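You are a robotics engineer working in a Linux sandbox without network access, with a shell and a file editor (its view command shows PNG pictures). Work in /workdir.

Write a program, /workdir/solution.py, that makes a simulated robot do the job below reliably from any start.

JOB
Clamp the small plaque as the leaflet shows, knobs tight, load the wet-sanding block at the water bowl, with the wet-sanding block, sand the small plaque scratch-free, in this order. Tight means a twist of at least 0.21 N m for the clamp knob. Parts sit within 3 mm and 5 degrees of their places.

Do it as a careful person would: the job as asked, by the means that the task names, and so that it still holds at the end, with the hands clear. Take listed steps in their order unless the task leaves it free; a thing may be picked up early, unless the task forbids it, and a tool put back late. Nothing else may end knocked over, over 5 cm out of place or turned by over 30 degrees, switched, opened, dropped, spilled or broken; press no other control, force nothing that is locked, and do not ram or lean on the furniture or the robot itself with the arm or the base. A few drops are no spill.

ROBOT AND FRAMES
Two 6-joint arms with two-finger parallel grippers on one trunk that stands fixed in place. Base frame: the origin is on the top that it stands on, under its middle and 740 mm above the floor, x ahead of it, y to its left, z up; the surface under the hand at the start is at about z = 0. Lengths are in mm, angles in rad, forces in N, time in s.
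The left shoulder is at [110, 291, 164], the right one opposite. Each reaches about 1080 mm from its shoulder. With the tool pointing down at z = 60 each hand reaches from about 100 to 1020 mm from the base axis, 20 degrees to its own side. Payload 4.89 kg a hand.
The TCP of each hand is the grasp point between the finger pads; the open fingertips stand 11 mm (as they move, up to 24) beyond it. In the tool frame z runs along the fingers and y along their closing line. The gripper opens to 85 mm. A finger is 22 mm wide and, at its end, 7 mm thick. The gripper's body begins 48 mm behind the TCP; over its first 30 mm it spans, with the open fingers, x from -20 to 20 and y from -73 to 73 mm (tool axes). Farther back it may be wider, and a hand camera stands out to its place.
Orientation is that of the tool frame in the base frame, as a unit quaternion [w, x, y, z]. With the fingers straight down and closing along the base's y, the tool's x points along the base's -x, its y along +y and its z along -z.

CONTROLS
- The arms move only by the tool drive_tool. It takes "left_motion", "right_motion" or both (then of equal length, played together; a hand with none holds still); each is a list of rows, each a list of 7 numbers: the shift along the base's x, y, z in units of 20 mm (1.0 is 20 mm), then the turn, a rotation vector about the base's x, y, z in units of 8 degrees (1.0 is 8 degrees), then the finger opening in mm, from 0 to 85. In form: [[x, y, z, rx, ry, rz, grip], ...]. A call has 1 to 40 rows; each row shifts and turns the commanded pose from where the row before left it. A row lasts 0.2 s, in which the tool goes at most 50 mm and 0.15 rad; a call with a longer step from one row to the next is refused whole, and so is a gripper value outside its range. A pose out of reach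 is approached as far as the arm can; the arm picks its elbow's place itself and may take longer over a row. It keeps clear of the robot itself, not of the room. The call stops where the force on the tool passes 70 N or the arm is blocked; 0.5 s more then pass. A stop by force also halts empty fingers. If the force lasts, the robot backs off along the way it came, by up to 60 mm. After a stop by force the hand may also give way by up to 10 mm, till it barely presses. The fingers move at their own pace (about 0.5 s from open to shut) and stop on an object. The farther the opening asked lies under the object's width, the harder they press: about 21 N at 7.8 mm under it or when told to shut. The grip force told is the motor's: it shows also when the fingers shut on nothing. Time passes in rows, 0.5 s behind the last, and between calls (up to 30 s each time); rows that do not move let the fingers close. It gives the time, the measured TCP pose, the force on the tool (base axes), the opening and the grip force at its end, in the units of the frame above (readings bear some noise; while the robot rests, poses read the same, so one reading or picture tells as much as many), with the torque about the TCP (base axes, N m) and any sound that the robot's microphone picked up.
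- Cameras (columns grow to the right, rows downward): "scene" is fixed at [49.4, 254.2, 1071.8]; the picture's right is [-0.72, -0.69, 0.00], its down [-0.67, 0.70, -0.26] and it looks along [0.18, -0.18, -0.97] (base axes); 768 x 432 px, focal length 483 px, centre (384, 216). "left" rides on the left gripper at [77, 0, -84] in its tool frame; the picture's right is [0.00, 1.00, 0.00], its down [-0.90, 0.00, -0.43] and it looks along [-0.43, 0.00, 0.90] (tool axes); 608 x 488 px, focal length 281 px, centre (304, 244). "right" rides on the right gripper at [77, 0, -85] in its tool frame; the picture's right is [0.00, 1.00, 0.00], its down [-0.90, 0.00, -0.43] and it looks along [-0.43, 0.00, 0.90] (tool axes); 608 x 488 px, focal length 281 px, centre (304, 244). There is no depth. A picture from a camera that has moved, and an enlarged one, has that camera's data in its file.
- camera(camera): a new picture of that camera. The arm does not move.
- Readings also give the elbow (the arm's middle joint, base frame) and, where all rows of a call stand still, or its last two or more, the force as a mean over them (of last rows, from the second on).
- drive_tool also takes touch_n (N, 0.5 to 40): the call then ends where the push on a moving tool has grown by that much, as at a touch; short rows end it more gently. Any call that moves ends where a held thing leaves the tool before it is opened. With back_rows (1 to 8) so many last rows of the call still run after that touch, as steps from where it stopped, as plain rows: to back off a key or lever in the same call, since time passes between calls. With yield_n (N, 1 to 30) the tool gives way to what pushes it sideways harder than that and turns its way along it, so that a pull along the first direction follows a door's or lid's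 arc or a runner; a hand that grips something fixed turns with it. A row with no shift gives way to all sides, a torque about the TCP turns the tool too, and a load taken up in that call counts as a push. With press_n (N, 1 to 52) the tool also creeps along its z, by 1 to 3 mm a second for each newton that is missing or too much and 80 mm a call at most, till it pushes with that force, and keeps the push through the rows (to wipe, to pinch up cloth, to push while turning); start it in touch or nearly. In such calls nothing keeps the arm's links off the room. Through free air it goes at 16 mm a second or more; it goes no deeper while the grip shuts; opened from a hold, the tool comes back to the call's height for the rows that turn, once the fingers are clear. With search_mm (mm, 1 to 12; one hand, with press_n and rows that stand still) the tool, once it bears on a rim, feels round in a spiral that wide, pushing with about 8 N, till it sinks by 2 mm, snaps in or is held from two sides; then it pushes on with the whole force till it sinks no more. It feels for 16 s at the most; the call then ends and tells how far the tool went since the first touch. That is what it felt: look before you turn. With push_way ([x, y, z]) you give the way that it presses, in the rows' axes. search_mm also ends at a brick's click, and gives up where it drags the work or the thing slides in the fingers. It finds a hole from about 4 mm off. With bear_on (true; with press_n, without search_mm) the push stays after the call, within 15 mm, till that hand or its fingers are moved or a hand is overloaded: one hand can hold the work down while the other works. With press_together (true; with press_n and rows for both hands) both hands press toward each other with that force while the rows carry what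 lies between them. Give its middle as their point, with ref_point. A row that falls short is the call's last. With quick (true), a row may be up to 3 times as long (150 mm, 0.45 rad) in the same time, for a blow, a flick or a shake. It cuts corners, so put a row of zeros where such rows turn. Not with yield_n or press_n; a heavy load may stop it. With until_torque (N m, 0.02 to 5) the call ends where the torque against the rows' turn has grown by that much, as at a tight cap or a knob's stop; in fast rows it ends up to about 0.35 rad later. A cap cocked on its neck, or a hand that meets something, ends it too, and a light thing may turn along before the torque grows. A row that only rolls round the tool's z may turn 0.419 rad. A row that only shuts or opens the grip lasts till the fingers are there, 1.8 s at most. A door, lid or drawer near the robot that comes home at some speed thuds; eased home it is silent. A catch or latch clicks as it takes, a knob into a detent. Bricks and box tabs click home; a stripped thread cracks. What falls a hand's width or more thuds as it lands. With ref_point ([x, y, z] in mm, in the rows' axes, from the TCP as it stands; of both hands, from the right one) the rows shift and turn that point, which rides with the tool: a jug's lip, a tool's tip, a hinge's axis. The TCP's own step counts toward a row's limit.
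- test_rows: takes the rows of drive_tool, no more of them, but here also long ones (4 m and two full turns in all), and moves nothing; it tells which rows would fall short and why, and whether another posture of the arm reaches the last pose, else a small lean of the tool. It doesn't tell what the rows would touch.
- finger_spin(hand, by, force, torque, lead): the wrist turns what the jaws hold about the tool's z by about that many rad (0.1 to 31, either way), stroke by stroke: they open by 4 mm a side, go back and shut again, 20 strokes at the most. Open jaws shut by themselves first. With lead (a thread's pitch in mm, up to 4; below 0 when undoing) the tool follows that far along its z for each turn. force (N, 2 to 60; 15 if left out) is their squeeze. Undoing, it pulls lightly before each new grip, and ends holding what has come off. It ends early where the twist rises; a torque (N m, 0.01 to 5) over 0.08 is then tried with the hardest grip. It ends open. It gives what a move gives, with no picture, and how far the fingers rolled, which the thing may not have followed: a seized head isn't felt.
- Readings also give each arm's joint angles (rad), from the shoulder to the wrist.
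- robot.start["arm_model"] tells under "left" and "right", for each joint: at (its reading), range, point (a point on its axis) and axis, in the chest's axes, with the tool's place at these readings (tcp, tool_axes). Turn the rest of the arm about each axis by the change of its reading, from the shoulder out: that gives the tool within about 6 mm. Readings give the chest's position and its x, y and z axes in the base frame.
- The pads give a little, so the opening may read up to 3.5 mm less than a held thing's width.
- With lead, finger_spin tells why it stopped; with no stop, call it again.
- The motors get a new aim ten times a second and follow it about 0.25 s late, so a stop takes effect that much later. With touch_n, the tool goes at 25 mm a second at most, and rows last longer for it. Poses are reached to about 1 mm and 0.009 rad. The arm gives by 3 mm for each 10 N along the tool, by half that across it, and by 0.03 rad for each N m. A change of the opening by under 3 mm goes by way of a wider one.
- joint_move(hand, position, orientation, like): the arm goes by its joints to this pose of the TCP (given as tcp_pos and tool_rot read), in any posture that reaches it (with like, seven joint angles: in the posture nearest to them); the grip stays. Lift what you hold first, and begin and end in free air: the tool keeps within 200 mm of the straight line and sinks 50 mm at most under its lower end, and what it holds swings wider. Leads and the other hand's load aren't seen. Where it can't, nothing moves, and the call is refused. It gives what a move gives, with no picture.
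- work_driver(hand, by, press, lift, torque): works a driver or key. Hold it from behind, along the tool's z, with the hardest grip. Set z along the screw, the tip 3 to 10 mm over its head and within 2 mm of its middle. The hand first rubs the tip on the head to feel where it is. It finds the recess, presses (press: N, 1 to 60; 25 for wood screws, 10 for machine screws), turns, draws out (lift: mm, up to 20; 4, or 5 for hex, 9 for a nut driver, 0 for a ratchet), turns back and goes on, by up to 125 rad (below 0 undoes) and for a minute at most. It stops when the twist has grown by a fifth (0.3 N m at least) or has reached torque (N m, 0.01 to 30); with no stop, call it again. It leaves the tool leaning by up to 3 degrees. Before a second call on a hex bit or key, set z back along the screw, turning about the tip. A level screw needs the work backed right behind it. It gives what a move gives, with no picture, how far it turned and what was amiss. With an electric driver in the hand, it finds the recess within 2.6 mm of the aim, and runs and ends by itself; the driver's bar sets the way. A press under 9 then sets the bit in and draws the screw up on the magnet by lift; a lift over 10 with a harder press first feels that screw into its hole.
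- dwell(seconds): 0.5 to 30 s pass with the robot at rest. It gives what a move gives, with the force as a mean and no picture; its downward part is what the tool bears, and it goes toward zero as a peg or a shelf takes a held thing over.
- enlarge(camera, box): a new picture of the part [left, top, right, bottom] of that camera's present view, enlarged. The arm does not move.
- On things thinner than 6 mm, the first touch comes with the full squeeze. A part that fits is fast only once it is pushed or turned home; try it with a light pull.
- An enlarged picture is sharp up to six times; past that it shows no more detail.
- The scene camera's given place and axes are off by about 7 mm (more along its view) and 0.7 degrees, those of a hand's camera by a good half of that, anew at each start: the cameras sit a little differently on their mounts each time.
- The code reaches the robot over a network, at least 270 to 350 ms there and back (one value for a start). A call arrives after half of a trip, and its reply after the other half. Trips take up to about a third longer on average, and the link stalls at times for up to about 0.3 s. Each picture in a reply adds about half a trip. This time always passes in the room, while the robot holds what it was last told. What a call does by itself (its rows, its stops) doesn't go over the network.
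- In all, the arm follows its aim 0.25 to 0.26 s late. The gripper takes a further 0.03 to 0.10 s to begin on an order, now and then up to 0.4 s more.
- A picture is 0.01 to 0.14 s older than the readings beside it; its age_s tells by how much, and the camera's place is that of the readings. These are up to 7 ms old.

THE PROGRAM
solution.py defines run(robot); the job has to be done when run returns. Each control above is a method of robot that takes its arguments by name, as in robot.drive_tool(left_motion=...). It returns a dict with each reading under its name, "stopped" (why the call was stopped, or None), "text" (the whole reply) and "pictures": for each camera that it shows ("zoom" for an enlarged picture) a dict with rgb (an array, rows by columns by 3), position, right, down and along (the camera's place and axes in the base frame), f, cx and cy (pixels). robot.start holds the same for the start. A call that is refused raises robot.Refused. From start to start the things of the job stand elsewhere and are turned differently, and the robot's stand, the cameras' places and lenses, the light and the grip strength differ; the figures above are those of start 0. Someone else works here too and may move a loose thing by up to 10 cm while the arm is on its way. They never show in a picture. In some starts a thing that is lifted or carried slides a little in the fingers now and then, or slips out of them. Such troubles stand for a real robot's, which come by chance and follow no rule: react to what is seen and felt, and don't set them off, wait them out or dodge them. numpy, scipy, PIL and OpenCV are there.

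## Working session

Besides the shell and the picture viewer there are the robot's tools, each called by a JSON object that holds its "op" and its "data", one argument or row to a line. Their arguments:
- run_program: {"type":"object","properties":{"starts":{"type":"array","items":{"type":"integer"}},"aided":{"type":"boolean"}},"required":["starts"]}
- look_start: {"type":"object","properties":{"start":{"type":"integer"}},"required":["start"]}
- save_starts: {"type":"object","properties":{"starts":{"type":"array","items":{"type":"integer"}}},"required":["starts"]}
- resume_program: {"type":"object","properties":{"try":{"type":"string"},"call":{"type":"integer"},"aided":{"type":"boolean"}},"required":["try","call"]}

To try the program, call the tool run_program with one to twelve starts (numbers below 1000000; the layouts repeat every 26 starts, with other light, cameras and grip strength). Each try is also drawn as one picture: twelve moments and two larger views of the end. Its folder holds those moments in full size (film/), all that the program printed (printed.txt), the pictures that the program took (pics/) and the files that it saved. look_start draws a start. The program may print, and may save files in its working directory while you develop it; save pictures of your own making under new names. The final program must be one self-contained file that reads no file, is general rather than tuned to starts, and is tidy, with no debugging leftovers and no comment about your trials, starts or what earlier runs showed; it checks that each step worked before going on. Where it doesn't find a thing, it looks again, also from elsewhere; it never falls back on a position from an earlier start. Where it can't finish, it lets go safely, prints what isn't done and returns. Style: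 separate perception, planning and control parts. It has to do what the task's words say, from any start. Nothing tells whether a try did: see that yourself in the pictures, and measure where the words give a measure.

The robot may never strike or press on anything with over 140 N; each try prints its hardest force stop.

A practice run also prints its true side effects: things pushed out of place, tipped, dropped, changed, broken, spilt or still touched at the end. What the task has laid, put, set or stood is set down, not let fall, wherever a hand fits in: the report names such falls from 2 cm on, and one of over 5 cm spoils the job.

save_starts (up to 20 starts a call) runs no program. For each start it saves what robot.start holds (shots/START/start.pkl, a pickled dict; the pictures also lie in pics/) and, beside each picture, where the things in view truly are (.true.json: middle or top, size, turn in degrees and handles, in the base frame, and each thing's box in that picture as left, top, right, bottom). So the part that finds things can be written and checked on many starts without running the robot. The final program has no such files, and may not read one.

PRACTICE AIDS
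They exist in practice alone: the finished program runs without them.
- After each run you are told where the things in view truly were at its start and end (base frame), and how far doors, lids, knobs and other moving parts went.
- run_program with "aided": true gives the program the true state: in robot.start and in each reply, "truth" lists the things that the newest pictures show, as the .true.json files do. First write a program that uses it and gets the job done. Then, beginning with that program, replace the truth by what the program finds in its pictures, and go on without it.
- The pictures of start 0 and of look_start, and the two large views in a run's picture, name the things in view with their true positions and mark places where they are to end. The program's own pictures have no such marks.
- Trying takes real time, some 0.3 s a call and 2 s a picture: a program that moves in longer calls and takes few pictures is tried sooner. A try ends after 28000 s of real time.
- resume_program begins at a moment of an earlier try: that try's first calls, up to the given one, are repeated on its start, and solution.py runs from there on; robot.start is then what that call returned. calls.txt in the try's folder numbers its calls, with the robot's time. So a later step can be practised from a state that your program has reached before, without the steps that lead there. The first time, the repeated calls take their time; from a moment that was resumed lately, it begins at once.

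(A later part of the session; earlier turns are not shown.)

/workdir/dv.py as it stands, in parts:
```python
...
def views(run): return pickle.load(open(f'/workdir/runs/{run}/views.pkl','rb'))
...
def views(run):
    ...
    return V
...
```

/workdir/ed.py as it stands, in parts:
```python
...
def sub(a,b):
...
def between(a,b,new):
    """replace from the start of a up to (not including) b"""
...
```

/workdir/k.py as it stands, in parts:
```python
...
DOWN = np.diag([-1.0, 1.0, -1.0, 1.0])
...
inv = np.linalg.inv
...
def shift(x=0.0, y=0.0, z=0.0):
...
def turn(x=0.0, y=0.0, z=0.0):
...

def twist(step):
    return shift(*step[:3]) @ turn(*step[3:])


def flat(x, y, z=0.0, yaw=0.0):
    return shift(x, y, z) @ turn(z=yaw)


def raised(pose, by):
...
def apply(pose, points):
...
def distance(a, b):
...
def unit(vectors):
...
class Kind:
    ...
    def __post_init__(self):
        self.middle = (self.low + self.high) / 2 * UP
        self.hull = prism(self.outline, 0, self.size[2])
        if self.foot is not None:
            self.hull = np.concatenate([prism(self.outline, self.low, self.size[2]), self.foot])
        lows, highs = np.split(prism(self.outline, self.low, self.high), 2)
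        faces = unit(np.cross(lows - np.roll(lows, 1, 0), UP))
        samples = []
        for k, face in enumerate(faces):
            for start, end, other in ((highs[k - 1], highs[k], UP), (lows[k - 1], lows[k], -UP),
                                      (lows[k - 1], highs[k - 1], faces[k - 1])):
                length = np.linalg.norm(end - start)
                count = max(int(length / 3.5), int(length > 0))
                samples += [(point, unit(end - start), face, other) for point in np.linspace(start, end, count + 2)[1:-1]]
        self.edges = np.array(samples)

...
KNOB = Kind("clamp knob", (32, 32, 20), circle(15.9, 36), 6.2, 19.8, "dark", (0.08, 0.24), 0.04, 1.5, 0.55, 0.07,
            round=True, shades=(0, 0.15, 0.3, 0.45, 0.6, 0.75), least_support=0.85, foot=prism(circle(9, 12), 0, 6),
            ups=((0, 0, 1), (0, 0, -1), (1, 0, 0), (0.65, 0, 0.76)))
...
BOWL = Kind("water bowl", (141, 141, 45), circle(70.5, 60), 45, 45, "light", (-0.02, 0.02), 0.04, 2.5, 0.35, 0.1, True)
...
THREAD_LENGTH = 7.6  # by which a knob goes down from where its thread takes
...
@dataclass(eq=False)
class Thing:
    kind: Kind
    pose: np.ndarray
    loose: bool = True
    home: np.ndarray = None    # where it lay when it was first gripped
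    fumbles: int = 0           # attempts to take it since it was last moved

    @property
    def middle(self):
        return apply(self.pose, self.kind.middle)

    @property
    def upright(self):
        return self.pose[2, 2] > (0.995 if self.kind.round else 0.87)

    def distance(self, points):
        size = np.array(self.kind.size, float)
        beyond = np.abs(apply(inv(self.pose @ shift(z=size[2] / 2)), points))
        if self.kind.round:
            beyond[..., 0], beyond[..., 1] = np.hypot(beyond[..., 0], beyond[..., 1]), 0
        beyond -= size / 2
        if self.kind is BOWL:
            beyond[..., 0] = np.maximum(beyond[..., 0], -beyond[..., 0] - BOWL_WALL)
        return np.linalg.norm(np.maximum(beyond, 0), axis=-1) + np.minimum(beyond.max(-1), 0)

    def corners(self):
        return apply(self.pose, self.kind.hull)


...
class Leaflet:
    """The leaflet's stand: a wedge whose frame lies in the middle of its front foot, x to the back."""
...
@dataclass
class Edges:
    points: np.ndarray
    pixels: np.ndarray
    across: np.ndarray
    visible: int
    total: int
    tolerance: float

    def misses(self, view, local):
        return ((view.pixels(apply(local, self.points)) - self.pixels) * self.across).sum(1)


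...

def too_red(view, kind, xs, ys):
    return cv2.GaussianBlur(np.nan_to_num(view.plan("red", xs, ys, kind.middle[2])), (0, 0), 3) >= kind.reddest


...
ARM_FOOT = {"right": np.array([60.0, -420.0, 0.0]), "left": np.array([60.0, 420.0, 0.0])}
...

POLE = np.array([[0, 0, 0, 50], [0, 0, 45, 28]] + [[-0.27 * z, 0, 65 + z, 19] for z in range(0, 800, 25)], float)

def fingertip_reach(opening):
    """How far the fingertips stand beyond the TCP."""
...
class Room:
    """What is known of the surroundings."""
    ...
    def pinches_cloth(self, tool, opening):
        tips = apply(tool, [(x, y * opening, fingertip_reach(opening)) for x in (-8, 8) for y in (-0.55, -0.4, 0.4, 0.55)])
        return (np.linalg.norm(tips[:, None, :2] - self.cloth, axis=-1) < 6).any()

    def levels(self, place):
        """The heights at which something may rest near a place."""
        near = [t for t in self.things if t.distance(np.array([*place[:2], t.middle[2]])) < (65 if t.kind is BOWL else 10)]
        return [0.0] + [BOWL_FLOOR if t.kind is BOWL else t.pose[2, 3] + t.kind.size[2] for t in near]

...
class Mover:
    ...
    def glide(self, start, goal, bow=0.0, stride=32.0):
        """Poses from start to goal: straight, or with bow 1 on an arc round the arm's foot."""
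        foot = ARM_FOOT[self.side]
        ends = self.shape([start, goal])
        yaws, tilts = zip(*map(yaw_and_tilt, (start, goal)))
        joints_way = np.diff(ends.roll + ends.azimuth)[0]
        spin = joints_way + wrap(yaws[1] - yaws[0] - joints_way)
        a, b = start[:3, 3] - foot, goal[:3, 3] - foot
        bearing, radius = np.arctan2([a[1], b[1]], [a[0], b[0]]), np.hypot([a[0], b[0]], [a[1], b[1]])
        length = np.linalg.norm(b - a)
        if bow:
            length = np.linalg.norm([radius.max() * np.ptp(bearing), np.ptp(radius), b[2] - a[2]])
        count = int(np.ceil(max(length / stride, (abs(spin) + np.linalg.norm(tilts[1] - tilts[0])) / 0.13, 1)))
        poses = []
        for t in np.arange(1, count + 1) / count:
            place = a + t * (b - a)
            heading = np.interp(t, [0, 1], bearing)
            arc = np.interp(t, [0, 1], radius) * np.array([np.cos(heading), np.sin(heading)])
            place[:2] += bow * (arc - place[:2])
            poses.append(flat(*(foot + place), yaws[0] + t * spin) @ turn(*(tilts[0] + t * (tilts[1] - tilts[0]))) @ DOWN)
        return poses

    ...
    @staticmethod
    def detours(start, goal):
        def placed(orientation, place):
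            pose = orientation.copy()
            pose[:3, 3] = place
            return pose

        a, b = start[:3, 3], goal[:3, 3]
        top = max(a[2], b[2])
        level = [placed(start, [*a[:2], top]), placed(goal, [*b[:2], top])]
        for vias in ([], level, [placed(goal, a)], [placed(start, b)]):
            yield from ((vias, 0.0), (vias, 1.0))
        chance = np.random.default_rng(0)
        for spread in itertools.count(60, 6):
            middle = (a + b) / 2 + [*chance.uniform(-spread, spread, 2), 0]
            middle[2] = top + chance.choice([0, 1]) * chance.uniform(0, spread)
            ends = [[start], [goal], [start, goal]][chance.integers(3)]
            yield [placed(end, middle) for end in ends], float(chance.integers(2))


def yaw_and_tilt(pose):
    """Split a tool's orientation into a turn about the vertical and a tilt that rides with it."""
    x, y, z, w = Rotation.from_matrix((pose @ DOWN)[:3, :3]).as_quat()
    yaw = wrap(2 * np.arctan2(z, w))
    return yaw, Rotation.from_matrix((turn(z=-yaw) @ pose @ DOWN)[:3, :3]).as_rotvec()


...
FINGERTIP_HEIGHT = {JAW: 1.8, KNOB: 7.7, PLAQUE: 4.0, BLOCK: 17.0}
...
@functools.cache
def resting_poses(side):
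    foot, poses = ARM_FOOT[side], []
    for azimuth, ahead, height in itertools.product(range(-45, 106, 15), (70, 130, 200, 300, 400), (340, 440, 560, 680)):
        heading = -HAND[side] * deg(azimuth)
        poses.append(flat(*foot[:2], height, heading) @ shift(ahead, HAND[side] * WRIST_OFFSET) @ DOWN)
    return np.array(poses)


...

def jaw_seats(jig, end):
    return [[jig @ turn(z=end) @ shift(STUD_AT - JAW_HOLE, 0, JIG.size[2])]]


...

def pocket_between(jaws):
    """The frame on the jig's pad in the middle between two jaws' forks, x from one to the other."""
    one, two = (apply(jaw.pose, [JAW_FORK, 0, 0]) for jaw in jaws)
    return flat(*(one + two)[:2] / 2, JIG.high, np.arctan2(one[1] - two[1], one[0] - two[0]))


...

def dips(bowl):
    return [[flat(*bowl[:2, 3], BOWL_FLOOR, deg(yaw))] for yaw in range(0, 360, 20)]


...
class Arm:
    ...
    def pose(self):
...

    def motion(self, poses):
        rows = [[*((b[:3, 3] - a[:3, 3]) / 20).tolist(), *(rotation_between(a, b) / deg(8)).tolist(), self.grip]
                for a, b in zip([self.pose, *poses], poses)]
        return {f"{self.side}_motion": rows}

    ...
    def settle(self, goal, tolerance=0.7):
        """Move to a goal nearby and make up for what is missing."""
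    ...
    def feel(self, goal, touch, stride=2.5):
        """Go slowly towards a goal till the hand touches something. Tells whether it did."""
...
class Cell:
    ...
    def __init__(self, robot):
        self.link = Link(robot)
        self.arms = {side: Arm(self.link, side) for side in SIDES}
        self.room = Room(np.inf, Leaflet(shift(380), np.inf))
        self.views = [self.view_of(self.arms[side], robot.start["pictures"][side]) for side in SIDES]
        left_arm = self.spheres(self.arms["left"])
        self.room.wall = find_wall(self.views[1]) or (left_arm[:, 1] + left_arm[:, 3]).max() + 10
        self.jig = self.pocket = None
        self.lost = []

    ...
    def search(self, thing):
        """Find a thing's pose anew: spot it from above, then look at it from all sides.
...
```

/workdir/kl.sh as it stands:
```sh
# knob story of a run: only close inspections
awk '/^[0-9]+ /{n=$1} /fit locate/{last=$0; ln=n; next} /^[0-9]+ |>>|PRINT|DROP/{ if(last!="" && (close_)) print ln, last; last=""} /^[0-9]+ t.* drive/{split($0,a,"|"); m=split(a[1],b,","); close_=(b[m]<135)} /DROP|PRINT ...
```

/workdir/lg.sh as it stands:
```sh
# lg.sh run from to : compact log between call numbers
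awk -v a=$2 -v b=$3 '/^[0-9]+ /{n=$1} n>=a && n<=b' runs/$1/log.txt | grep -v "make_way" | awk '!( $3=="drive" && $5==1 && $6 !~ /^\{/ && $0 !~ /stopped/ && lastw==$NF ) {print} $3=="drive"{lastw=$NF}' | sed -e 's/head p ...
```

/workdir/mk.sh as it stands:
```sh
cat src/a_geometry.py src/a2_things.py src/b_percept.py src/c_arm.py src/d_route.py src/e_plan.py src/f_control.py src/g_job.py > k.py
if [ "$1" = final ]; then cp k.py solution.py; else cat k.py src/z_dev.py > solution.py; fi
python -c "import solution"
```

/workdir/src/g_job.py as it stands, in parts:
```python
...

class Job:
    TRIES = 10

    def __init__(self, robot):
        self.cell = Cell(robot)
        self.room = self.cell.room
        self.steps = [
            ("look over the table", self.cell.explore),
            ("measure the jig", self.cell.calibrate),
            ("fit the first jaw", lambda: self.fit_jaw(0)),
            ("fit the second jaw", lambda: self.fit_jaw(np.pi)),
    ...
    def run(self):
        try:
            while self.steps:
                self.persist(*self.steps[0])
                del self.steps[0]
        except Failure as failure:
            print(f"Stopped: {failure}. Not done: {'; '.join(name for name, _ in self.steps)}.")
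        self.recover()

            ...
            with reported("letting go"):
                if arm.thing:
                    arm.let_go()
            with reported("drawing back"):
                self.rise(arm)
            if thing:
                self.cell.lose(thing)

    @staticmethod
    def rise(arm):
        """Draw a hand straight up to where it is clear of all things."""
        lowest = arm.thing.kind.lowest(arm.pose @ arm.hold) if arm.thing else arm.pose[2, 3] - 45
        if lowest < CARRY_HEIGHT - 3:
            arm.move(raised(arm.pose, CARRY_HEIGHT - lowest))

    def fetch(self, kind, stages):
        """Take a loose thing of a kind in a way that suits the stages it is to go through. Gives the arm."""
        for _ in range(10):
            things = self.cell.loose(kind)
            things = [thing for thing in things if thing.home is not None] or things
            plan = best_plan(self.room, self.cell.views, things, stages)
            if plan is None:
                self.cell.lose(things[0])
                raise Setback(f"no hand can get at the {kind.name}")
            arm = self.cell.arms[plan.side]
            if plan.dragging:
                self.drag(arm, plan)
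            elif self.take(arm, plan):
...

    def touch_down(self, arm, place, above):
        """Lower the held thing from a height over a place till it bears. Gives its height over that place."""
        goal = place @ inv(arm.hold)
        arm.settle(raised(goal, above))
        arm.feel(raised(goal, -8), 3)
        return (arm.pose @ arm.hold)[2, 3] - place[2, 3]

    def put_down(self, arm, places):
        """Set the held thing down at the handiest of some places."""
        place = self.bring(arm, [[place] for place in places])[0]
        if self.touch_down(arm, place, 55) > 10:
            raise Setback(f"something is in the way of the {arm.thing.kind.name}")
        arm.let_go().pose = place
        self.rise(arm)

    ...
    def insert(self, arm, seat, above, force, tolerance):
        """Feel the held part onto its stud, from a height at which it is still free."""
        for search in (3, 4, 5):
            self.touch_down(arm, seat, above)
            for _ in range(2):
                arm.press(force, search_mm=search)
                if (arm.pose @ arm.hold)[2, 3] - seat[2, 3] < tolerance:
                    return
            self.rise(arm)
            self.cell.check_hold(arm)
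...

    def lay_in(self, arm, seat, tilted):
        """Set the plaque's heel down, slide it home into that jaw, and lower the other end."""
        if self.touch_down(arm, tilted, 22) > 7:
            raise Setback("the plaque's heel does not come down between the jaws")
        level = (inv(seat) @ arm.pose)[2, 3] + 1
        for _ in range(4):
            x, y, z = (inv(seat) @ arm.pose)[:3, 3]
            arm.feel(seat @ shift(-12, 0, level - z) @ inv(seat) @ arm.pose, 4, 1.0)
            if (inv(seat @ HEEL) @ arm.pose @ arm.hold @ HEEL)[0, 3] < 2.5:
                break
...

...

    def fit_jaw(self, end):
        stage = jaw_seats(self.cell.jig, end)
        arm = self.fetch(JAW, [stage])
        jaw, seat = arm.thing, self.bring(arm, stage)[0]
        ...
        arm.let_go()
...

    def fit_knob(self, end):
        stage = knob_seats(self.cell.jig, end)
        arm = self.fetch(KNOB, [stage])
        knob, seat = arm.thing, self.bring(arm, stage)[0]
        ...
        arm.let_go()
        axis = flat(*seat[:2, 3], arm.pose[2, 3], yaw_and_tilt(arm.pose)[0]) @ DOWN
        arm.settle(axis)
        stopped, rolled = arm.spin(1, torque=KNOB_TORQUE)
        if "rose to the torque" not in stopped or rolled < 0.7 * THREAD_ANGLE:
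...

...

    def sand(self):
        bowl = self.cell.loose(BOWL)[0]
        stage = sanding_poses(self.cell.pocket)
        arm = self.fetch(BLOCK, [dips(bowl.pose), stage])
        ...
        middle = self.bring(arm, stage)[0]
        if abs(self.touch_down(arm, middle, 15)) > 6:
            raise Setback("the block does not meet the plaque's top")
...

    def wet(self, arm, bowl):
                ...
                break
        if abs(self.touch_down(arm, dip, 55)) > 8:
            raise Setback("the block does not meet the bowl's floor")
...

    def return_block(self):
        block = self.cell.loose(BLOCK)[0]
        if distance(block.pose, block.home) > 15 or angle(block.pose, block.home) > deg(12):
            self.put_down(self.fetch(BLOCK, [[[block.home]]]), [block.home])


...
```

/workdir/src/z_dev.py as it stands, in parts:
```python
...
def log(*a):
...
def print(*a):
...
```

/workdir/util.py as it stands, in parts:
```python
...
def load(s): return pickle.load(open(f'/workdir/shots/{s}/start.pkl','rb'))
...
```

```bash
cd /workdir; for d in runs/029_*; do echo $d; grep -h "fit measure_pocket\|  pocket\|fit verify plaque" $d/log.txt | sed 's/ mid .*//; s/|0.0,0.0//g; s/fit measure_pocket jig jaw ([^)]*) ->//; s/fit verify plaque ([^)]*) ->/P/' | tr '\n' ';' | cut -c1-330; echo; done
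```

```text
runs/029_start100020
   (295.1,502.4,16.0|90.8) seen 0.85 sup 0.92 true [295.0, 502.0, 22.0] 91.0 0;   (295.8,307.6,16.0|-89.3) seen 0.85 sup 0.90 true [296.0, 308.0, 22.0] -90.0 0;  pocket (295.5,405.0,16.4|89.9) jig (295.0,405.1,0.0|90.1);  P (296.3,403.6,15.6|89.5|0.1,1.0) seen 1.00 sup 1.00 true [296.0, 404.0, 25.0] 90.0 0;

runs/029_start200010
   (294.3,8.1,16.0|-90.5) seen 0.86 sup 0.89 true [294.0, 8.0, 22.0] -91.0 0;   (294.4,201.6,16.0|89.9) seen 0.86 sup 0.93 true [294.0, 202.0, 22.0] 90.0 0;  pocket (294.5,104.8,16.4|-89.9) jig (294.9,105.0,0.0|90.1);  P (295.0,103.6,15.0|89.7|-0.0,0.1) seen 1.00 sup 0.87 true [295.0, 104.0, 25.0] 90.0 0;

runs/029_start34
   (294.8,250.8,16.0|89.8) seen 0.86 sup 0.92 true [295.0, 251.0, 22.0] 90.0 0;   (295.1,58.1,16.0|-89.5) seen 0.85 sup 0.86 true [295.0, 58.0, 22.0] -89.0 0;  pocket (294.7,154.5,16.4|90.0) jig (295.1,155.1,0.0|89.9);  P (294.6,153.9,15.0|90.6|-0.0,0.5) seen 1.00 sup 0.99 true [295.0, 154.0, 25.0] 90.0 0;

runs/029_start45
   (295.5,201.3,16.0|89.7) seen 0.86 sup 0.87 true [296.0, 202.0, 22.0] 90.0 0;   (295.1,8.3,16.0|-89.7) seen 0.86 sup 0.74 true [295.0, 8.0, 22.0] -90.0 0;  pocket (295.1,104.8,16.4|89.8) jig (295.1,105.1,0.0|90.0);  P (295.6,104.5,12.8|89.7|0.0,-0.5) seen 1.00 sup 1.00 true [295.0, 104.0, 25.0] 90.0 0;

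runs/029_start50
   (294.7,501.2,16.0|89.5) seen 0.86 sup 0.96 true [295.0, 502.0, 22.0] 90.0 0;   (294.4,307.5,16.0|-90.0) seen 0.84 sup 0.92 true [295.0, 308.0, 22.0] -90.0 0;  pocket (294.4,404.3,16.4|90.1) jig (294.9,405.0,-0.0|90.0);  P (294.3,403.7,16.0|90.3|0.1,-0.3) seen 1.00 sup 0.99 true [294.0, 404.0, 25.0] 90.0 0;

runs/029_start51
   (294.7,400.9,16.0|90.3) seen 0.85 sup 0.96 true [294.0, 401.0, 22.0] 90.0 0;   (295.2,209.1,16.0|-91.6) seen 0.85 sup 0.86 true [295.0, 209.0, 22.0] -92.0 0;  pocket (295.6,305.0,16.4|90.7) jig (294.9,305.1,0.0|90.0);  P (295.8,305.0,14.9|-89.3|-0.1,-1.3) seen 1.00 sup 0.99 true [296.0, 305.0, 25.0] 91.0 0;

runs/029_start52
   (295.2,8.3,16.0|-91.6) seen 0.86 sup 0.87 true [295.0, 8.0, 22.0] -92.0 0;   (294.6,201.5,16.0|88.1) seen 0.86 sup 0.99 true [295.0, 201.0, 22.0] 88.0 0;  pocket (294.8,104.9,16.4|-88.6) jig (295.0,105.0,0.0|90.1);  P (294.3,105.6,15.0|91.9|-0.0,0.4) seen 1.00 sup 0.94 true [295.0, 105.0, 25.0] 92.0 0;

runs/029_start53
   (294.8,201.1,16.0|90.4) seen 0.86 sup 0.95 true [295.0, 201.0, 22.0] 91.0 0;   (295.6,7.9,16.0|-89.9) seen 0.85 sup 0.87 true [296.0, 8.0, 22.0] -90.0 0;  pocket (295.3,104.5,16.4|90.2) jig (295.0,105.0,0.0|90.0);  P (294.3,105.2,15.3|-90.4|0.1,-1.0) seen 1.00 sup 0.95 true [295.0, 105.0, 25.0] 90.0 0;

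runs/029_start54
   (295.3,202.1,16.0|91.4) seen 0.85 sup 0.90 true [295.0, 202.0, 22.0] 92.0 0;   (294.6,8.2,16.0|-88.8) seen 0.86 sup 0.80 true [295.0, 9.0, 22.0] -89.0 0;  pocket (295.0,105.2,16.4|88.8) jig (295.0,105.0,0.0|90.0);  P (294.8,105.1,14.2|88.2|-0.0,-1.0) seen 1.00 sup 0.91 true [295.0, 105.0, 25.0] 88.0 0;

runs/029_start55
   (295.1,9.5,16.0|-89.1) seen 0.86 sup 0.86 true [295.0, 9.0, 22.0] -89.0 0;   (294.4,201.4,16.0|90.6) seen 0.86 sup 0.87 true [294.0, 202.0, 22.0] 90.0 0;  pocket (294.6,105.4,16.4|-90.2) jig (294.9,105.0,-0.0|90.1);  P (293.4,105.0,14.2|89.7|0.1,0.8) seen 1.00 sup 0.88 true [294.0, 105.0, 25.0] 90.0 0;
```

```bash
cd /workdir && sh kl.sh 029_start100020 120 420 | head -70; tail -qn1 runs/029_*/log.txt
```

```text
131 >> take left knob cost 0.5
141 PRINT Setback (tighten the first knob): the knob is no longer where it was.
159  knob [392.4 230.1  13. ] -> (392.1,230.2,0.0|2.4|0.0,0.0) up [0. 0. 1.] seen 1.00 sup 0.98 true [392.0, 230.0, 10.0] 179.0 0
159 >> take left knob cost 0.5
173 DROP knob (441.9,377.8,102.4|-4.6|-0.2,-0.1)
174 PRINT Setback (tighten the first knob): the knob slipped out of the fingers.
197  knob [460.  402.4  13. ] -> (461.5,403.3,20.0|0.8|0.0,-0.0) up [-0.  0. -1.] seen 1.00 sup 0.98 true [462.0, 403.0, 10.0] 13.0 180
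197 >> take right knob cost 9.5 RELAY
209 PRINT Setback (tighten the first knob): the knob is no longer where it was.
229  knob [460.7 405.2  13. ] -> (461.3,403.5,20.0|7.6|0.0,-0.0) up [-0.  0. -1.] seen 1.00 sup 0.94 true [462.0, 403.0, 10.0] 13.0 180
229 >> take right knob cost 9.8 RELAY
273  knob [439.2 390.4  13. ] -> (439.0,374.3,15.9|-90.1|-0.0,-90.0) up [1. 0. 0.] seen 0.87 sup 0.98 true [439.0, 385.0, 15.0] 0.0 90
273 >> take left knob cost 1.9 RELAY
312  knob [440.5 383.8  13. ] -> (440.6,380.6,0.0|-8.6|0.0,0.0) up [0. 0. 1.] seen 1.00 sup 0.95 true [441.0, 381.0, 10.0] 68.0 0
312 >> take left knob cost 0.5
326 DROP knob (378.9,443.1,103.4|90.1|-0.2,11.6)
327 PRINT Setback (tighten the first knob): the knob slipped out of the fingers.
348  knob [375.1 372.1  13. ] -> (376.1,367.4,0.0|-10.0|0.0,0.0) up [0. 0. 1.] seen 1.00 sup 0.78 true [376.0, 367.0, 10.0] 66.0 0
351 >> take left knob cost 0.5
378 >> take right knob cost 0.0
394 DROP knob (295.6,281.9,102.6|120.1|0.2,16.5)
395 PRINT Setback (tighten the second knob): the knob slipped out of the fingers.
416  knob [302.3 577.2  13. ] -> (302.6,541.5,15.9|-82.7|-0.0,-90.0) up [1. 0. 0.] seen 0.84 sup 0.43 true [295.0, 529.0, 38.0] 42.0 0
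calls 640 cpu 179 MB 283
calls 411 cpu 61 MB 253
calls 267 cpu 42 MB 230
calls 293 cpu 46 MB 234
calls 326 cpu 49 MB 230
calls 279 cpu 44 MB 235
calls 288 cpu 47 MB 235
calls 264 cpu 42 MB 233
calls 258 cpu 41 MB 233
calls 297 cpu 46 MB 235
```

```bash
cd /workdir && cat runs/02[2-9]_*/printed.txt | sed 's/^\[[0-9]*\] //; s/Setback ([^)]*): //' | cut -c1-90 | sort | uniq -c | sort -rn | head -30; grep -h "finge" runs/02[7-9]_*/log.txt | grep "torque" | sed 's/.*stopped/stopped/' | sed 's/[0-9][0-9.]*/N/g' | cut -c1-200 | sort | uniq -c | sort -rn | head; grep -h "finge" runs/029_start55/log.txt | grep torque | cut -c1-420; grep -ih "sound\|crack" runs/02[7-9]_*/log.txt | grep -o "sound[^|]*" | sed 's/[0-9][0-9.]*/N/g' | sort | uniq -c
cat > t36.py <<'E'
from dv import *
for run in sorted(glob.glob('runs/029*')):
    V=pickle.load(open(run+'/views.pkl','rb')); out={}
    for w in V:
        for n,p,loose in w['things']:
            if n=='clamp knob' and not loose:
                for t in w['truth'] or []:
                    if t['name']==n and np.hypot(*(p[:2,3]-t['centre'][:2]))<4: out.setdefault(round(p[1,3]),set()).add((t['yaw'],t['centre'][2]))
    print(run[9:],out)
E
python t36.py
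```

```text
     42 the jig jaw slipped out of the fingers.
     34 the clamp knob slipped out of the fingers.
     15 no hand can get at the jig jaw.
     14 the sanding block slipped out of the fingers.
     14 no hand can get at the plaque.
     13 the clamp knob is no longer where it was.
     11 the plaque slipped out of the fingers.
     11 the plaque does not sit in its place.
      8 the block does not meet the plaque's top.
      7 the knob did not run down its thread till tight.
      7 the jig jaw is no longer where it was.
      5 the jig jaw does not go into its place.
      4 the left arm finds no clear way.
      4 the jig jaw could not be taken.
      4 Stopped: could not fit the first jaw. Not done: fit the first jaw; fit the second jaw; tig
      3 the sanding block is no longer where it was.
      2 the plaque is no longer where it was.
      2 Stopped: could not lay the plaque between the jaws. Not done: lay the plaque between the j
      1 the water bowl is no longer where it was.
      1 the left arm stopped: stopped in row 4 (left hand): the arm was blocked (forearm on someth
      1 the jig jaw does not sit in its place.
      1 no hand can get at the clamp knob.
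      1 calls 466 cpu 91
      1 calls 277 cpu 94
      1 calls 256 cpu 73
      1 calls 253 cpu 75
      1 calls 252 cpu 74
      1 calls 251 cpu 72
      1 calls 245 cpu 75
      1 [196.0, 47.0, 6.0] 101.0 0
     60 stopped: the twist at the wrist rose to the torque asked for
      6 N tN finge r N {'hand': 'right', 'by': N, 'lead': N, 'torque': N} (N,N,N|-N|-N,N) f [N, -N, N] w N fingers rolled: N | strokes: N
      5 N tN finge r N {'hand': 'right', 'by': N, 'lead': N, 'torque': N} (N,N,N|-N|N,-N) f [-N, -N, N] w N fingers rolled: N | strokes: N
      4 N tN finge r N {'hand': 'right', 'by': N, 'lead': N, 'torque': N} (N,N,N|-N|N,N) f [N, N, N] w N fingers rolled: N | strokes: N
      4 N tN finge r N {'hand': 'right', 'by': N, 'lead': N, 'torque': N} (N,N,N|-N|-N,N) f [N, N, -N] w N fingers rolled: N | strokes: N
      4 N tN finge r N {'hand': 'right', 'by': N, 'lead': N, 'torque': N} (N,N,N|-N|-N,-N) f [N, -N, -N] w N fingers rolled: N | strokes: N
      4 N tN finge r N {'hand': 'right', 'by': N, 'lead': N, 'torque': N} (N,N,N|-N|-N,-N) f [-N, -N, -N] w N fingers rolled: N | strokes: N
      3 N tN finge r N {'hand': 'right', 'by': N, 'lead': N, 'torque': N} (N,N,N|-N|N,N) f [-N, N, N] w N fingers rolled: N | strokes: N
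      3 N tN finge r N {'hand': 'right', 'by': N, 'lead': N, 'torque': N} (N,N,N|-N|N,-N) f [-N, N, N] w N fingers rolled: N | strokes: N
      3 N tN finge r N {'hand': 'right', 'by': N, 'lead': N, 'torque': N} (N,N,N|-N|-N,N) f [-N, N, -N] w N fingers rolled: N | strokes: N
182 t398 finge r 0 {'hand': 'right', 'by': 19, 'lead': 1.25, 'torque': 0.3} (295.2,228.9,64.7|-89.9|-0.2,0.3) f [0.6, 0.2, -0.9] w 47.0 fingers rolled: 16.755 | strokes: 6
183 t458 finge r 0 {'hand': 'right', 'by': 19, 'lead': 1.25, 'torque': 0.3} (294.6,229.0,64.1|-89.8|0.6,-0.0) f [-0.5, -0.3, 0.1] w 46.7 fingers rolled: 15.708 | strokes: 6
184 t494 finge r 0 {'hand': 'right', 'by': 19, 'lead': 1.25, 'torque': 0.3} (294.7,229.1,64.3|3.3|-0.2,-0.5) f [0.5, -0.4, -1.4] w 46.7 fingers rolled: 5.672 | strokes: 4 | stopped: the twist at the wrist rose to the torque asked for
208 t607 finge r 0 {'hand': 'right', 'by': 19, 'lead': 1.25, 'torque': 0.3} (294.7,-19.1,62.1|-104.5|0.7,-0.6) f [0.7, 0.5, -0.7] w 44.9 fingers rolled: 17.977 | strokes: 7
209 t669 finge r 0 {'hand': 'right', 'by': 19, 'lead': 1.25, 'torque': 0.3} (295.0,-18.8,58.8|-104.8|0.7,-0.4) f [0.6, -0.2, -0.2] w 44.9 fingers rolled: 15.708 | strokes: 6
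210 t703 finge r 0 {'hand': 'right', 'by': 19, 'lead': 1.25, 'torque': 0.3} (294.6,-19.2,58.6|60.7|-0.7,0.7) f [0.4, 0.3, -0.2] w 44.9 fingers rolled: 4.276 | strokes: 4 | stopped: the twist at the wrist rose to the torque asked for
start100020 {529: {(42.0, 38.0)}, 281: {(-45.0, 38.0)}}
start200010 {229: {(-18.0, 38.0)}, -19: {(-58.0, 38.0), (-59.0, 38.0)}}
start34 {279: {(-140.0, 38.0)}, 31: {(127.0, 38.0)}}
start45 {229: {(-5.0, 38.0)}, -19: {(61.0, 38.0)}}
start50 {529: {(150.0, 38.0)}, 281: {(-83.0, 38.0)}}
start51 {429: {(22.0, 38.0)}, 181: {(-167.0, 38.0)}}
start52 {229: {(124.0, 38.0)}, -19: {(117.0, 38.0)}}
start53 {229: {(168.0, 38.0)}, -19: {(-10.0, 38.0)}}
start54 {229: {(-132.0, 38.0)}, -19: {(-45.0, 38.0)}}
start55 {229: {(115.0, 38.0)}, -19: {(-143.0, 38.0)}}
```

```bash
cd /workdir && awk 'length>120{print FILENAME": "FNR": "length}' src/[a-g]*.py; python - <<'E'
import ast,re,collections
src=open('/workdir/k.py').read(); tree=ast.parse(src)
names=collections.Counter(re.findall(r'[A-Za-z_][A-Za-z_0-9]*',src))
for n in ast.walk(tree):
    if isinstance(n,(ast.FunctionDef,ast.ClassDef)) and names[n.name]<2: print('unused',n.name)
    if isinstance(n,ast.Name) and isinstance(n.ctx,ast.Store) and names[n.id]<2: print('unused var',n.id)
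    if isinstance(n,ast.alias) and names[(n.asname or n.name)]<2: print('unused import',n.name)
    if isinstance(n,ast.FunctionDef):
        used={m.id for m in ast.walk(n) if isinstance(m,ast.Name) and isinstance(m.ctx,ast.Load)}
        for a in n.args.args:
            if a.arg not in used and a.arg!='self': print('unused arg',n.name,a.arg)
        for m in ast.walk(n):
            if isinstance(m,ast.Name) and isinstance(m.ctx,ast.Store) and m.id not in used and m.id!='_': print('unused local',n.name,m.id)
print(len(src.split('\n')))
E
```

```text
src/a2_things.py: 40: 122
src/d_route.py: 16: 123
src/d_route.py: 21: 123
src/d_route.py: 85: 122
src/e_plan.py: 266: 121
unused local yaw_and_tilt x
unused local yaw_and_tilt y
unused __post_init__
unused local lay_in x
unused local lay_in y
1894
```

```bash
cd /workdir && grep -l "did not run down" runs/02*/printed.txt; grep -l "does not meet the plaque" runs/02*/printed.txt;  grep -l "does not go into" runs/02*/printed.txt; python - <<'E'
import glob,re
A=[]
for f in sorted(glob.glob('/workdir/runs/02[6-9]_*/log.txt')):
    L=[l for l in open(f) if re.match(r'\d+ t\d+',l)]
    for i,l in enumerate(L):
        if ' finge ' in l and ' finge ' not in L[i-1]:
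            j=i
            while ' finge ' in L[j+1]: j+=1
            z=lambda s: float(re.search(r'\((.*?),(.*?),(.*?)\|',s)[3])
            A.append((z(L[i-1]),z(L[j]),round(sum(float(re.search(r'rolled: (\S+)',s)[1]) for s in L[i:j+1]),1),f.split('/')[3]))
import numpy as np
B=np.array([a[:3] for a in A]); print(len(B)); print(np.percentile(B,[0,5,25,50,75,95,100],axis=0))
print(sorted(A)[-4:],sorted(A)[:3])
E
```

```text
runs/023_start46/printed.txt
runs/027_start500003/printed.txt
runs/022_start34/printed.txt
runs/027_start100015/printed.txt
runs/023_start43/printed.txt
79
[[53.8  54.3  37.3 ]
 [65.1  58.09 37.6 ]
 [66.1  59.   37.8 ]
 [66.4  60.4  38.  ]
 [66.7  61.5  38.2 ]
 [67.21 63.24 38.92]
 [67.6  64.3  53.6 ]]
[(67.3, 63.0, 38.9, '028_start300017'), (67.3, 64.3, 38.2, '026_start300013'), (67.5, 61.2, 37.7, '029_start34'), (67.6, 64.3, 38.1, '029_start55')] [(53.8, 59.3, 53.6, '027_start500003'), (60.7, 54.3, 37.9, '029_start50'), (64.4, 58.4, 39.1, '026_start200001')]
```

```bash
cd /workdir && cat runs/027_start500003/printed.txt | cut -c1-120; n=$(grep "did not run" runs/027_start500003/printed.txt | head -1 | sed 's/^\[\([0-9]*\).*/\1/'); sh lg.sh 027_start500003 $((n-16)) $((n+4)) 220; echo; n=$(grep -m1 " finge .*,54.3|" runs/029_start50/log.txt | cut -d' ' -f1); sh lg.sh 029_start50 $((n-14)) $((n+1)) 200; echo;  n=$(grep "does not meet" runs/027_start100015/printed.txt | head -1 | sed 's/^\[\([0-9]*\).*/\1/'); sh lg.sh 027_start100015 $((n-12)) $n 200
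```

```text
[91] Setback (fit the first jaw): the jig jaw slipped out of the fingers.
[211] Setback (tighten the second knob): the clamp knob slipped out of the fingers.
[1713] Setback (tighten the second knob): the knob did not run down its thread till tight.
[1818] Setback (lay the plaque between the jaws): the plaque slipped out of the fingers.
[1893] Setback (wet the block and sand the plaque): the sanding block slipped out of the fingers.
1697 t3926 r 1  (304.8,-195.8,36.0|28.8|-12.1,15.2) f [-0.6, -0.3, 0.0] w 50.1 
1698 t3928 r 1  (304.8,-195.8,36.0|28.8|-12.2,15.3) f [-0.2, 0.0, -0.3] w 31.8 
1699 t3930 r 6  (303.7,-193.9,104.1|28.8|-12.1,15.2) f [0.0, 0.8, 0.6] w 31.8 
>> bring right 
1701 t3932 r 6  (294.4,-20.0,103.5|30.3|0.1,-0.0) f [-0.8, -0.8, -0.4] w 31.8 
1702 camera right
  fit check_hold clamp knob (294.9,-19.6,72.2|0.3|0.2,-0.1) -> (296.1,-19.1,70.3|0.3|-0.1,0.3) seen 0.60 sup 1.00 true [295.0, -20.0, 88.0] -25.0 177
>> insert right    
1703 t3934 r 2  (293.0,-19.9,84.7|29.9|-0.3,-0.4) f [-0.4, -0.9, -0.5] w 31.7 
1704 t3937 r 10 {'touch_n': 3} (293.4,-20.3,72.3|30.0|-0.3,-0.2) f [-0.1, 0.5, 0.2] w 31.7 STOP7 touch
1705 t3942 r 3 {'press_n': 6, 'search_mm': 3} (294.5,-19.4,53.8|30.0|0.1,-0.4) f [0.0, 0.4, 1.0] w 31.7 went [1.0, 1.0, -18.3] | STOP3 it sank and bears again, or is held from two sides
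1706 t3943 r 1  (294.5,-19.3,53.7|30.0|0.1,-0.4) f [-0.4, 0.5, 0.2] w 50.4 
1708 t4007 finge r 0 {'hand': 'right', 'by': 19, 'lead': 1.25, 'torque': 0.3} (295.1,-18.4,52.1|-111.1|-0.4,-0.2) f [0.9, 0.0, 0.4] w 47.4 fingers rolled: 18.151 | strokes: 7
1709 t4067 finge r 0 {'hand': 'right', 'by': 19, 'lead': 1.25, 'torque': 0.3} (295.1,-18.2,51.9|-111.8|-0.0,0.6) f [-0.3, -0.4, 0.3] w 46.4 fingers rolled: 15.708 | strokes: 6
1710 t4127 finge r 0 {'hand': 'right', 'by': 19, 'lead': 1.25, 'torque': 0.3} (294.2,-19.2,51.7|-111.9|0.3,0.6) f [0.0, 0.6, -0.1] w 45.9 fingers rolled: 15.708 | strokes: 6
1711 t4187 finge r 0 {'hand': 'right', 'by': 19, 'lead': 1.25, 'torque': 0.3} (294.5,-20.3,53.0|-112.8|0.2,0.9) f [0.2, 0.0, -0.5] w 44.3 fingers rolled: 15.708 | strokes: 6
1712 t4227 finge r 0 {'hand': 'right', 'by': -19, 'lead': -1.25} (294.7,-19.6,59.3|-162.4|-0.6,0.7) f [-0.5, 0.6, -0.1] w 29.8 fingers rolled: -11.694 | strokes: 4 | stopped: it has come off its thread and is still held
1713 t4228 r 1  (294.7,-19.6,59.3|-162.4|-0.6,0.7) f [-0.1, -0.2, -0.8] w 29.8 
PRINT Setback (tighten the second knob): the knob did not run down its thread till tight.
1714 t4229 r 4  (295.9,-19.9,105.8|-162.4|-0.6,0.7) f [0.0, 0.0, 0.5] w 29.8 
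>> put_down right 
>> bring right 
1716 t4235 r 22  (450.7,-180.1,106.7|36.1|0.0,-0.3) f [0.4, 1.0, 0.2] w 29.8 
1717 camera right
  fit check_hold clamp knob (452.4,-179.0,73.5|6.1|-0.0,0.1) -> (452.5,-178.8,73.4|6.1|0.2,-0.4) seen 0.55 sup 1.00 true [451.0, -180.0, 91.0] -31.0 180

217 t528 l 1  (463.1,357.6,30.2|-1.1|0.2,-0.1) f [-0.5, 0.6, 0.4] w 50.0 
218 t530 l 1  (463.1,357.6,30.2|-1.1|0.2,-0.2) f [-0.4, -0.1, 0.7] w 30.0 
219 t532 l 7  (461.5,358.2,103.5|-1.1|-0.0,0.3) f [-0.2, 0.3, -0.3] w 29.8 
>> bring left 
221 t534 l 6  (296.8,280.3,99.8|0.0|0.0,-0.5) f [0.8, 1.1, -0.1] w 29.8 
222 camera left
  fit check_hold clamp knob (296.6,280.3,69.6|0.4|-0.0,-0.2) -> (299.8,280.6,72.2|0.4|0.0,-2.8) seen 0.50 sup 1.00 true [298.0, 280.0, 84.0] -67.0 0
>> insert left    
223 t536 l 2  (293.5,280.8,81.3|-0.5|0.2,2.2) f [0.5, 0.3, -0.1] w 29.8 
225 t539 l 10 {'touch_n': 3} (291.8,280.5,71.9|-0.1|-0.2,2.5) f [-0.6, 0.3, 0.6] w 29.8 STOP5 touch
226 t547 l 3 {'press_n': 6, 'search_mm': 3} (294.7,281.2,60.8|-0.3|-0.0,2.2) f [0.3, -0.2, 0.2] w 29.8 went [2.6, 0.5, -11.0] | STOP3 it sank and bears again, or is held from two sides
227 t548 l 1  (294.7,281.2,60.8|-0.3|-0.0,2.2) f [-0.1, -0.3, 0.5] w 50.3 
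229 t610 finge l 0 {'hand': 'left', 'by': 19, 'lead': 1.25, 'torque': 0.3} (294.7,281.0,56.4|-150.6|-0.2,0.2) f [-0.2, -0.1, 0.1] w 44.6 fingers rolled: 18.326 | strokes: 7
230 t680 finge l 0 {'hand': 'left', 'by': 19, 'lead': 1.25, 'torque': 0.3} (294.7,280.9,54.5|-151.6|0.1,0.1) f [-0.1, -0.9, -0.2] w 44.6 fingers rolled: 18.85 | strokes: 7
231 t701 finge l 0 {'hand': 'left', 'by': 19, 'lead': 1.25, 'torque': 0.3} (295.1,281.0,54.3|40.5|0.1,-0.4) f [0.5, 0.1, 0.0] w 43.7 fingers rolled: 0.716 | strokes: 2 | stopped: the twist at the wris
232 t703 l 6  (294.7,281.0,117.1|40.5|0.1,-0.4) f [0.8, 0.3, 0.0] w 43.7 
>> persist measure the place between the jaws 
>> measure_pocket

458 t1129 r 1  (365.6,442.4,100.9|60.4|0.0,-11.2) f [-0.8, 0.4, 0.2] w 37.5 
460 t1136 r 26 {'touch_n': 3} (366.4,442.5,46.4|60.3|-0.2,-11.7) f [0.9, -0.2, 0.2] w 37.5 STOP25 touch
461 t1138 dwell r 0 {'seconds': 2} (366.3,442.5,46.4|60.3|-0.1,-11.8) f [-0.2, 0.2, 0.9] w 37.5 
462 t1140 r 6  (366.4,442.4,113.5|60.3|-0.1,-11.6) f [1.1, 0.6, -1.1] w 37.5 
>> bring right 
464 t1144 r 11  (295.0,100.1,114.5|90.1|-0.3,-11.3) f [0.4, -0.8, -0.6] w 37.5 
465 camera right
  fit check_hold sanding block (295.4,105.1,72.8|89.8|-0.2,0.2) -> (295.5,104.8,69.9|89.7|-0.2,0.7) seen 0.53 sup 1.00 true [295.0, 106.0, 91.0] 90.0 1
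466 t1146 r 2  (295.1,99.8,95.0|90.3|0.0,-12.1) f [-0.3, 0.2, 0.0] w 37.5 
470 t1150 r 10 {'touch_n': 3} (294.6,100.1,93.5|90.3|0.1,-12.0) f [0.3, 0.8, 1.2] w 37.5 STOP2 touch
PRINT Setback (wet the block and sand the plaque): the block does not meet the plaque's top.
```

```bash
cd /workdir && cp -r src src_bak2 && python - <<'E'
import sys; sys.path.insert(0,'/workdir')
from ed import *
between('''    def touch_down(self, arm, place, above):''','''    def put_down(self''','''    @staticmethod
    def touch_down(arm, place, above, tolerance):
        """Lower the held thing from a height over a place till it bears. Tells whether that is at about the place."""
        goal = place @ inv(arm.hold)
        arm.settle(raised(goal, above))
        for _ in range(2):
            arm.feel(raised(goal, -12), 3)
            if abs(arm.pose[2, 3] - goal[2, 3]) < tolerance:
                return True
        return False

''')
sub("if self.touch_down(arm, place, 55) > 10:","if not self.touch_down(arm, place, 55, 10):")
sub("self.touch_down(arm, seat, above)\n","self.touch_down(arm, seat, above, np.inf)\n")
sub("if self.touch_down(arm, tilted, 22) > 7:","if not self.touch_down(arm, tilted, 22, 8):")
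sub("if abs(self.touch_down(arm, middle, 15)) > 6:","if not self.touch_down(arm, middle, 15, 7):")
sub("if abs(self.touch_down(arm, dip, 55)) > 8:","if not self.touch_down(arm, dip, 55, 8):")
sub('''        axis = flat(*seat[:2, 3], arm.pose[2, 3], yaw_and_tilt(arm.pose)[0]) @ DOWN
        arm.settle(axis)
''','''        arm.settle(spinning_pose(seat, arm.pose))
''')
sub('''def pocket_between(jaws):''','''def spinning_pose(seat, tool):
    """The pose nearest to a tool's in which the fingers are round a knob that rests on the top of its thread."""
    height = THREAD_LENGTH + FINGERTIP_HEIGHT[KNOB] + fingertip_reach(KNOB.size[0])
    return raised(flat(*seat[:3, 3], yaw_and_tilt(tool)[0]), height) @ DOWN


def pocket_between(jaws):''')
sub('''            x, y, z = (inv(seat) @ arm.pose)[:3, 3]
            arm.feel(seat @ shift(-12, 0, level - z) @ inv(seat) @ arm.pose, 4, 1.0)
''','''            arm.feel(seat @ shift(-12, 0, level - arm.pose[2, 3]) @ inv(seat) @ arm.pose, 4, 1.0)
''')
sub("level = (inv(seat) @ arm.pose)[2, 3] + 1","level = arm.pose[2, 3] + 1")
sub("x, y, z, w = Rotation.from_matrix((pose @ DOWN)[:3, :3]).as_quat()","z, w = Rotation.from_matrix((pose @ DOWN)[:3, :3]).as_quat()[2:]")
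sub('''                length = np.linalg.norm(end - start)
                count = max(int(length / 3.5), int(length > 0))
                samples += [(point, unit(end - start), face, other) for point in np.linspace(start, end, count + 2)[1:-1]]
''','''                length = np.linalg.norm(end - start)
                points = np.linspace(start, end, max(int(length / 3.5), int(length > 0)) + 2)[1:-1]
                samples += [(point, unit(end - start), face, other) for point in points]
''')
sub('''        tips = apply(tool, [(x, y * opening, fingertip_reach(opening)) for x in (-8, 8) for y in (-0.55, -0.4, 0.4, 0.55)])
        return (np.linalg.norm(tips[:, None, :2] - self.cloth, axis=-1) < 6).any()
''','''        tips = [(x, y * opening, fingertip_reach(opening)) for x in (-8, 8) for y in (-0.55, -0.4, 0.4, 0.55)]
        return (np.linalg.norm(apply(tool, tips)[:, None, :2] - self.cloth, axis=-1) < 6).any()
''')
sub('''        near = [t for t in self.things if t.distance(np.array([*place[:2], t.middle[2]])) < (65 if t.kind is BOWL else 10)]
''','''        near = [t for t in self.things if t.distance([*place[:2], t.middle[2]]) < (65 if t.kind is BOWL else 10)]
''')
sub('''            poses.append(flat(*(foot + place), yaws[0] + t * spin) @ turn(*(tilts[0] + t * (tilts[1] - tilts[0]))) @ DOWN)
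''','''            tilt = tilts[0] + t * (tilts[1] - tilts[0])
            poses.append(flat(*(foot + place), yaws[0] + t * spin) @ turn(*tilt) @ DOWN)
''')
sub('''def resting_poses(side):
    foot, poses = ARM_FOOT[side], []
    for azimuth, ahead, height in itertools.product(range(-45, 106, 15), (70, 130, 200, 300, 400), (340, 440, 560, 680)):
''','''def resting_poses(side):
    """Poses all round an arm's foot, high over the table, in which it can wait."""
    foot, poses = ARM_FOOT[side], []
    azimuths, reaches, heights = range(-45, 106, 15), (70, 130, 200, 300, 400), (340, 440, 560, 680)
    for azimuth, ahead, height in itertools.product(azimuths, reaches, heights):
''')
sub('''        self.room = Room(np.inf, Leaflet(shift(380), np.inf))
''','''        self.room = Room(np.inf, Leaflet(shift(380), np.inf))    # till the leaflet is seen, keep off the whole back
''')
sub('''        except Failure as failure:
            print(f"Stopped: {failure}.''','''        except Exception as failure:
            print(f"Stopped: {failure}.''')
# docstrings
sub('''def twist(step):
''','''def twist(step):
    """The pose for six numbers: a shift and a rotation vector."""
''')
sub('''def flat(x, y, z=0.0, yaw=0.0):
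''','''def flat(x, y, z=0.0, yaw=0.0):
    """A level pose."""
''')
sub('''class Thing:
    kind: Kind
''','''class Thing:
    """A thing of the job, as it was last seen or felt."""
    kind: Kind
''')
sub('''class Edges:
    points''','''class Edges:
    """Points of a silhouette with the pixels at which the picture shows an edge for them."""
    points''')
sub('''def too_red(view, kind, xs, ys):
''','''def too_red(view, kind, xs, ys):
    """The cells of a plan that are too red to belong to a thing of the kind."""
''')
sub('''POLE = np.array(''','''# Spheres (x, y, z, radius) that cover the scene camera's pole between the arms.
POLE = np.array(''')
sub('''    def detours(start, goal):
''','''    def detours(start, goal):
        """Stops on the way and the bow between them, for ever wider ways round."""
''')
sub('''def dips(bowl):
''','''def dips(bowl):
    """The block on the bowl's floor, turned all ways."""
''')
sub('''def jaw_seats(jig, end):
''','''def jaw_seats(jig, end):
    """A jaw's seat at one end of the jig (0 or pi), with its fork inwards."""
''')
sub('''    def motion(self, poses):
''','''    def motion(self, poses):
        """The rows that lead through poses, as an argument for the robot."""
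''')
sub('''    def fit_jaw(self, end):
''','''    def fit_jaw(self, end):
        """Put a jaw over the stud and the pin at one end of the jig."""
''')
sub('''    def fit_knob(self, end):
''','''    def fit_knob(self, end):
        """Screw a knob down till it is tight. One that jams or runs free is taken off again."""
''')
sub('''    def sand(self):
''','''    def sand(self):
        """Wet the block, rub it over the whole plaque, set it down and look that no haze is left."""
''')
sub('''    def return_block(self):
''','''    def return_block(self):
        """Bring the block back to where it lay, unless it is there already."""
''')
sub('''class Job:
    TRIES''','''class Job:
    """The steps of the job in their order, and the ways of handling things that they share."""
    TRIES''')
E
sh mk.sh; awk 'length>120{print FILENAME": "FNR": "length}' src/[a-g]*.py; grep -n "traced(c\|for c, names" src/z_dev.py; sed -n 36,62p src/g_job.py
```

```text
75:def traced(cls, name):
84:for c, names in ((Cell, ("explore", "search", "make_way", "measure_pocket")), (Job, ("persist", "take", "drag", "bring", "put_down", "insert", "lay_in"))):
85:    for n in names: traced(c, n)
            ("wet the block and sand the plaque", self.sand),
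            ("put the block back", self.return_block)]

    def run(self):
        try:
            while self.steps:
                self.persist(*self.steps[0])
                del self.steps[0]
        except Exception as failure:
            print(f"Stopped: {failure}. Not done: {'; '.join(name for name, _ in self.steps)}.")
        self.recover()

    def persist(self, name, step):
        """Do a step, and after a setback tidy up and do it again."""
        for _ in range(self.TRIES):
            try:
                return step()
            except Setback as setback:
                print(f"Setback ({name}): {setback}.")
                self.recover()
        raise Failure(f"could not {name}")

    def recover(self):
        """Leave both hands empty and clear of the things. What they held will be looked for anew."""
        for arm in self.cell.arms.values():
            thing = arm.thing
            with reported("setting down"):
```

```bash
cd /workdir && sh mk.sh final && grep -c "development\|pickle\|truth" solution.py; wc -l solution.py
```

```text
0
1919 solution.py
```

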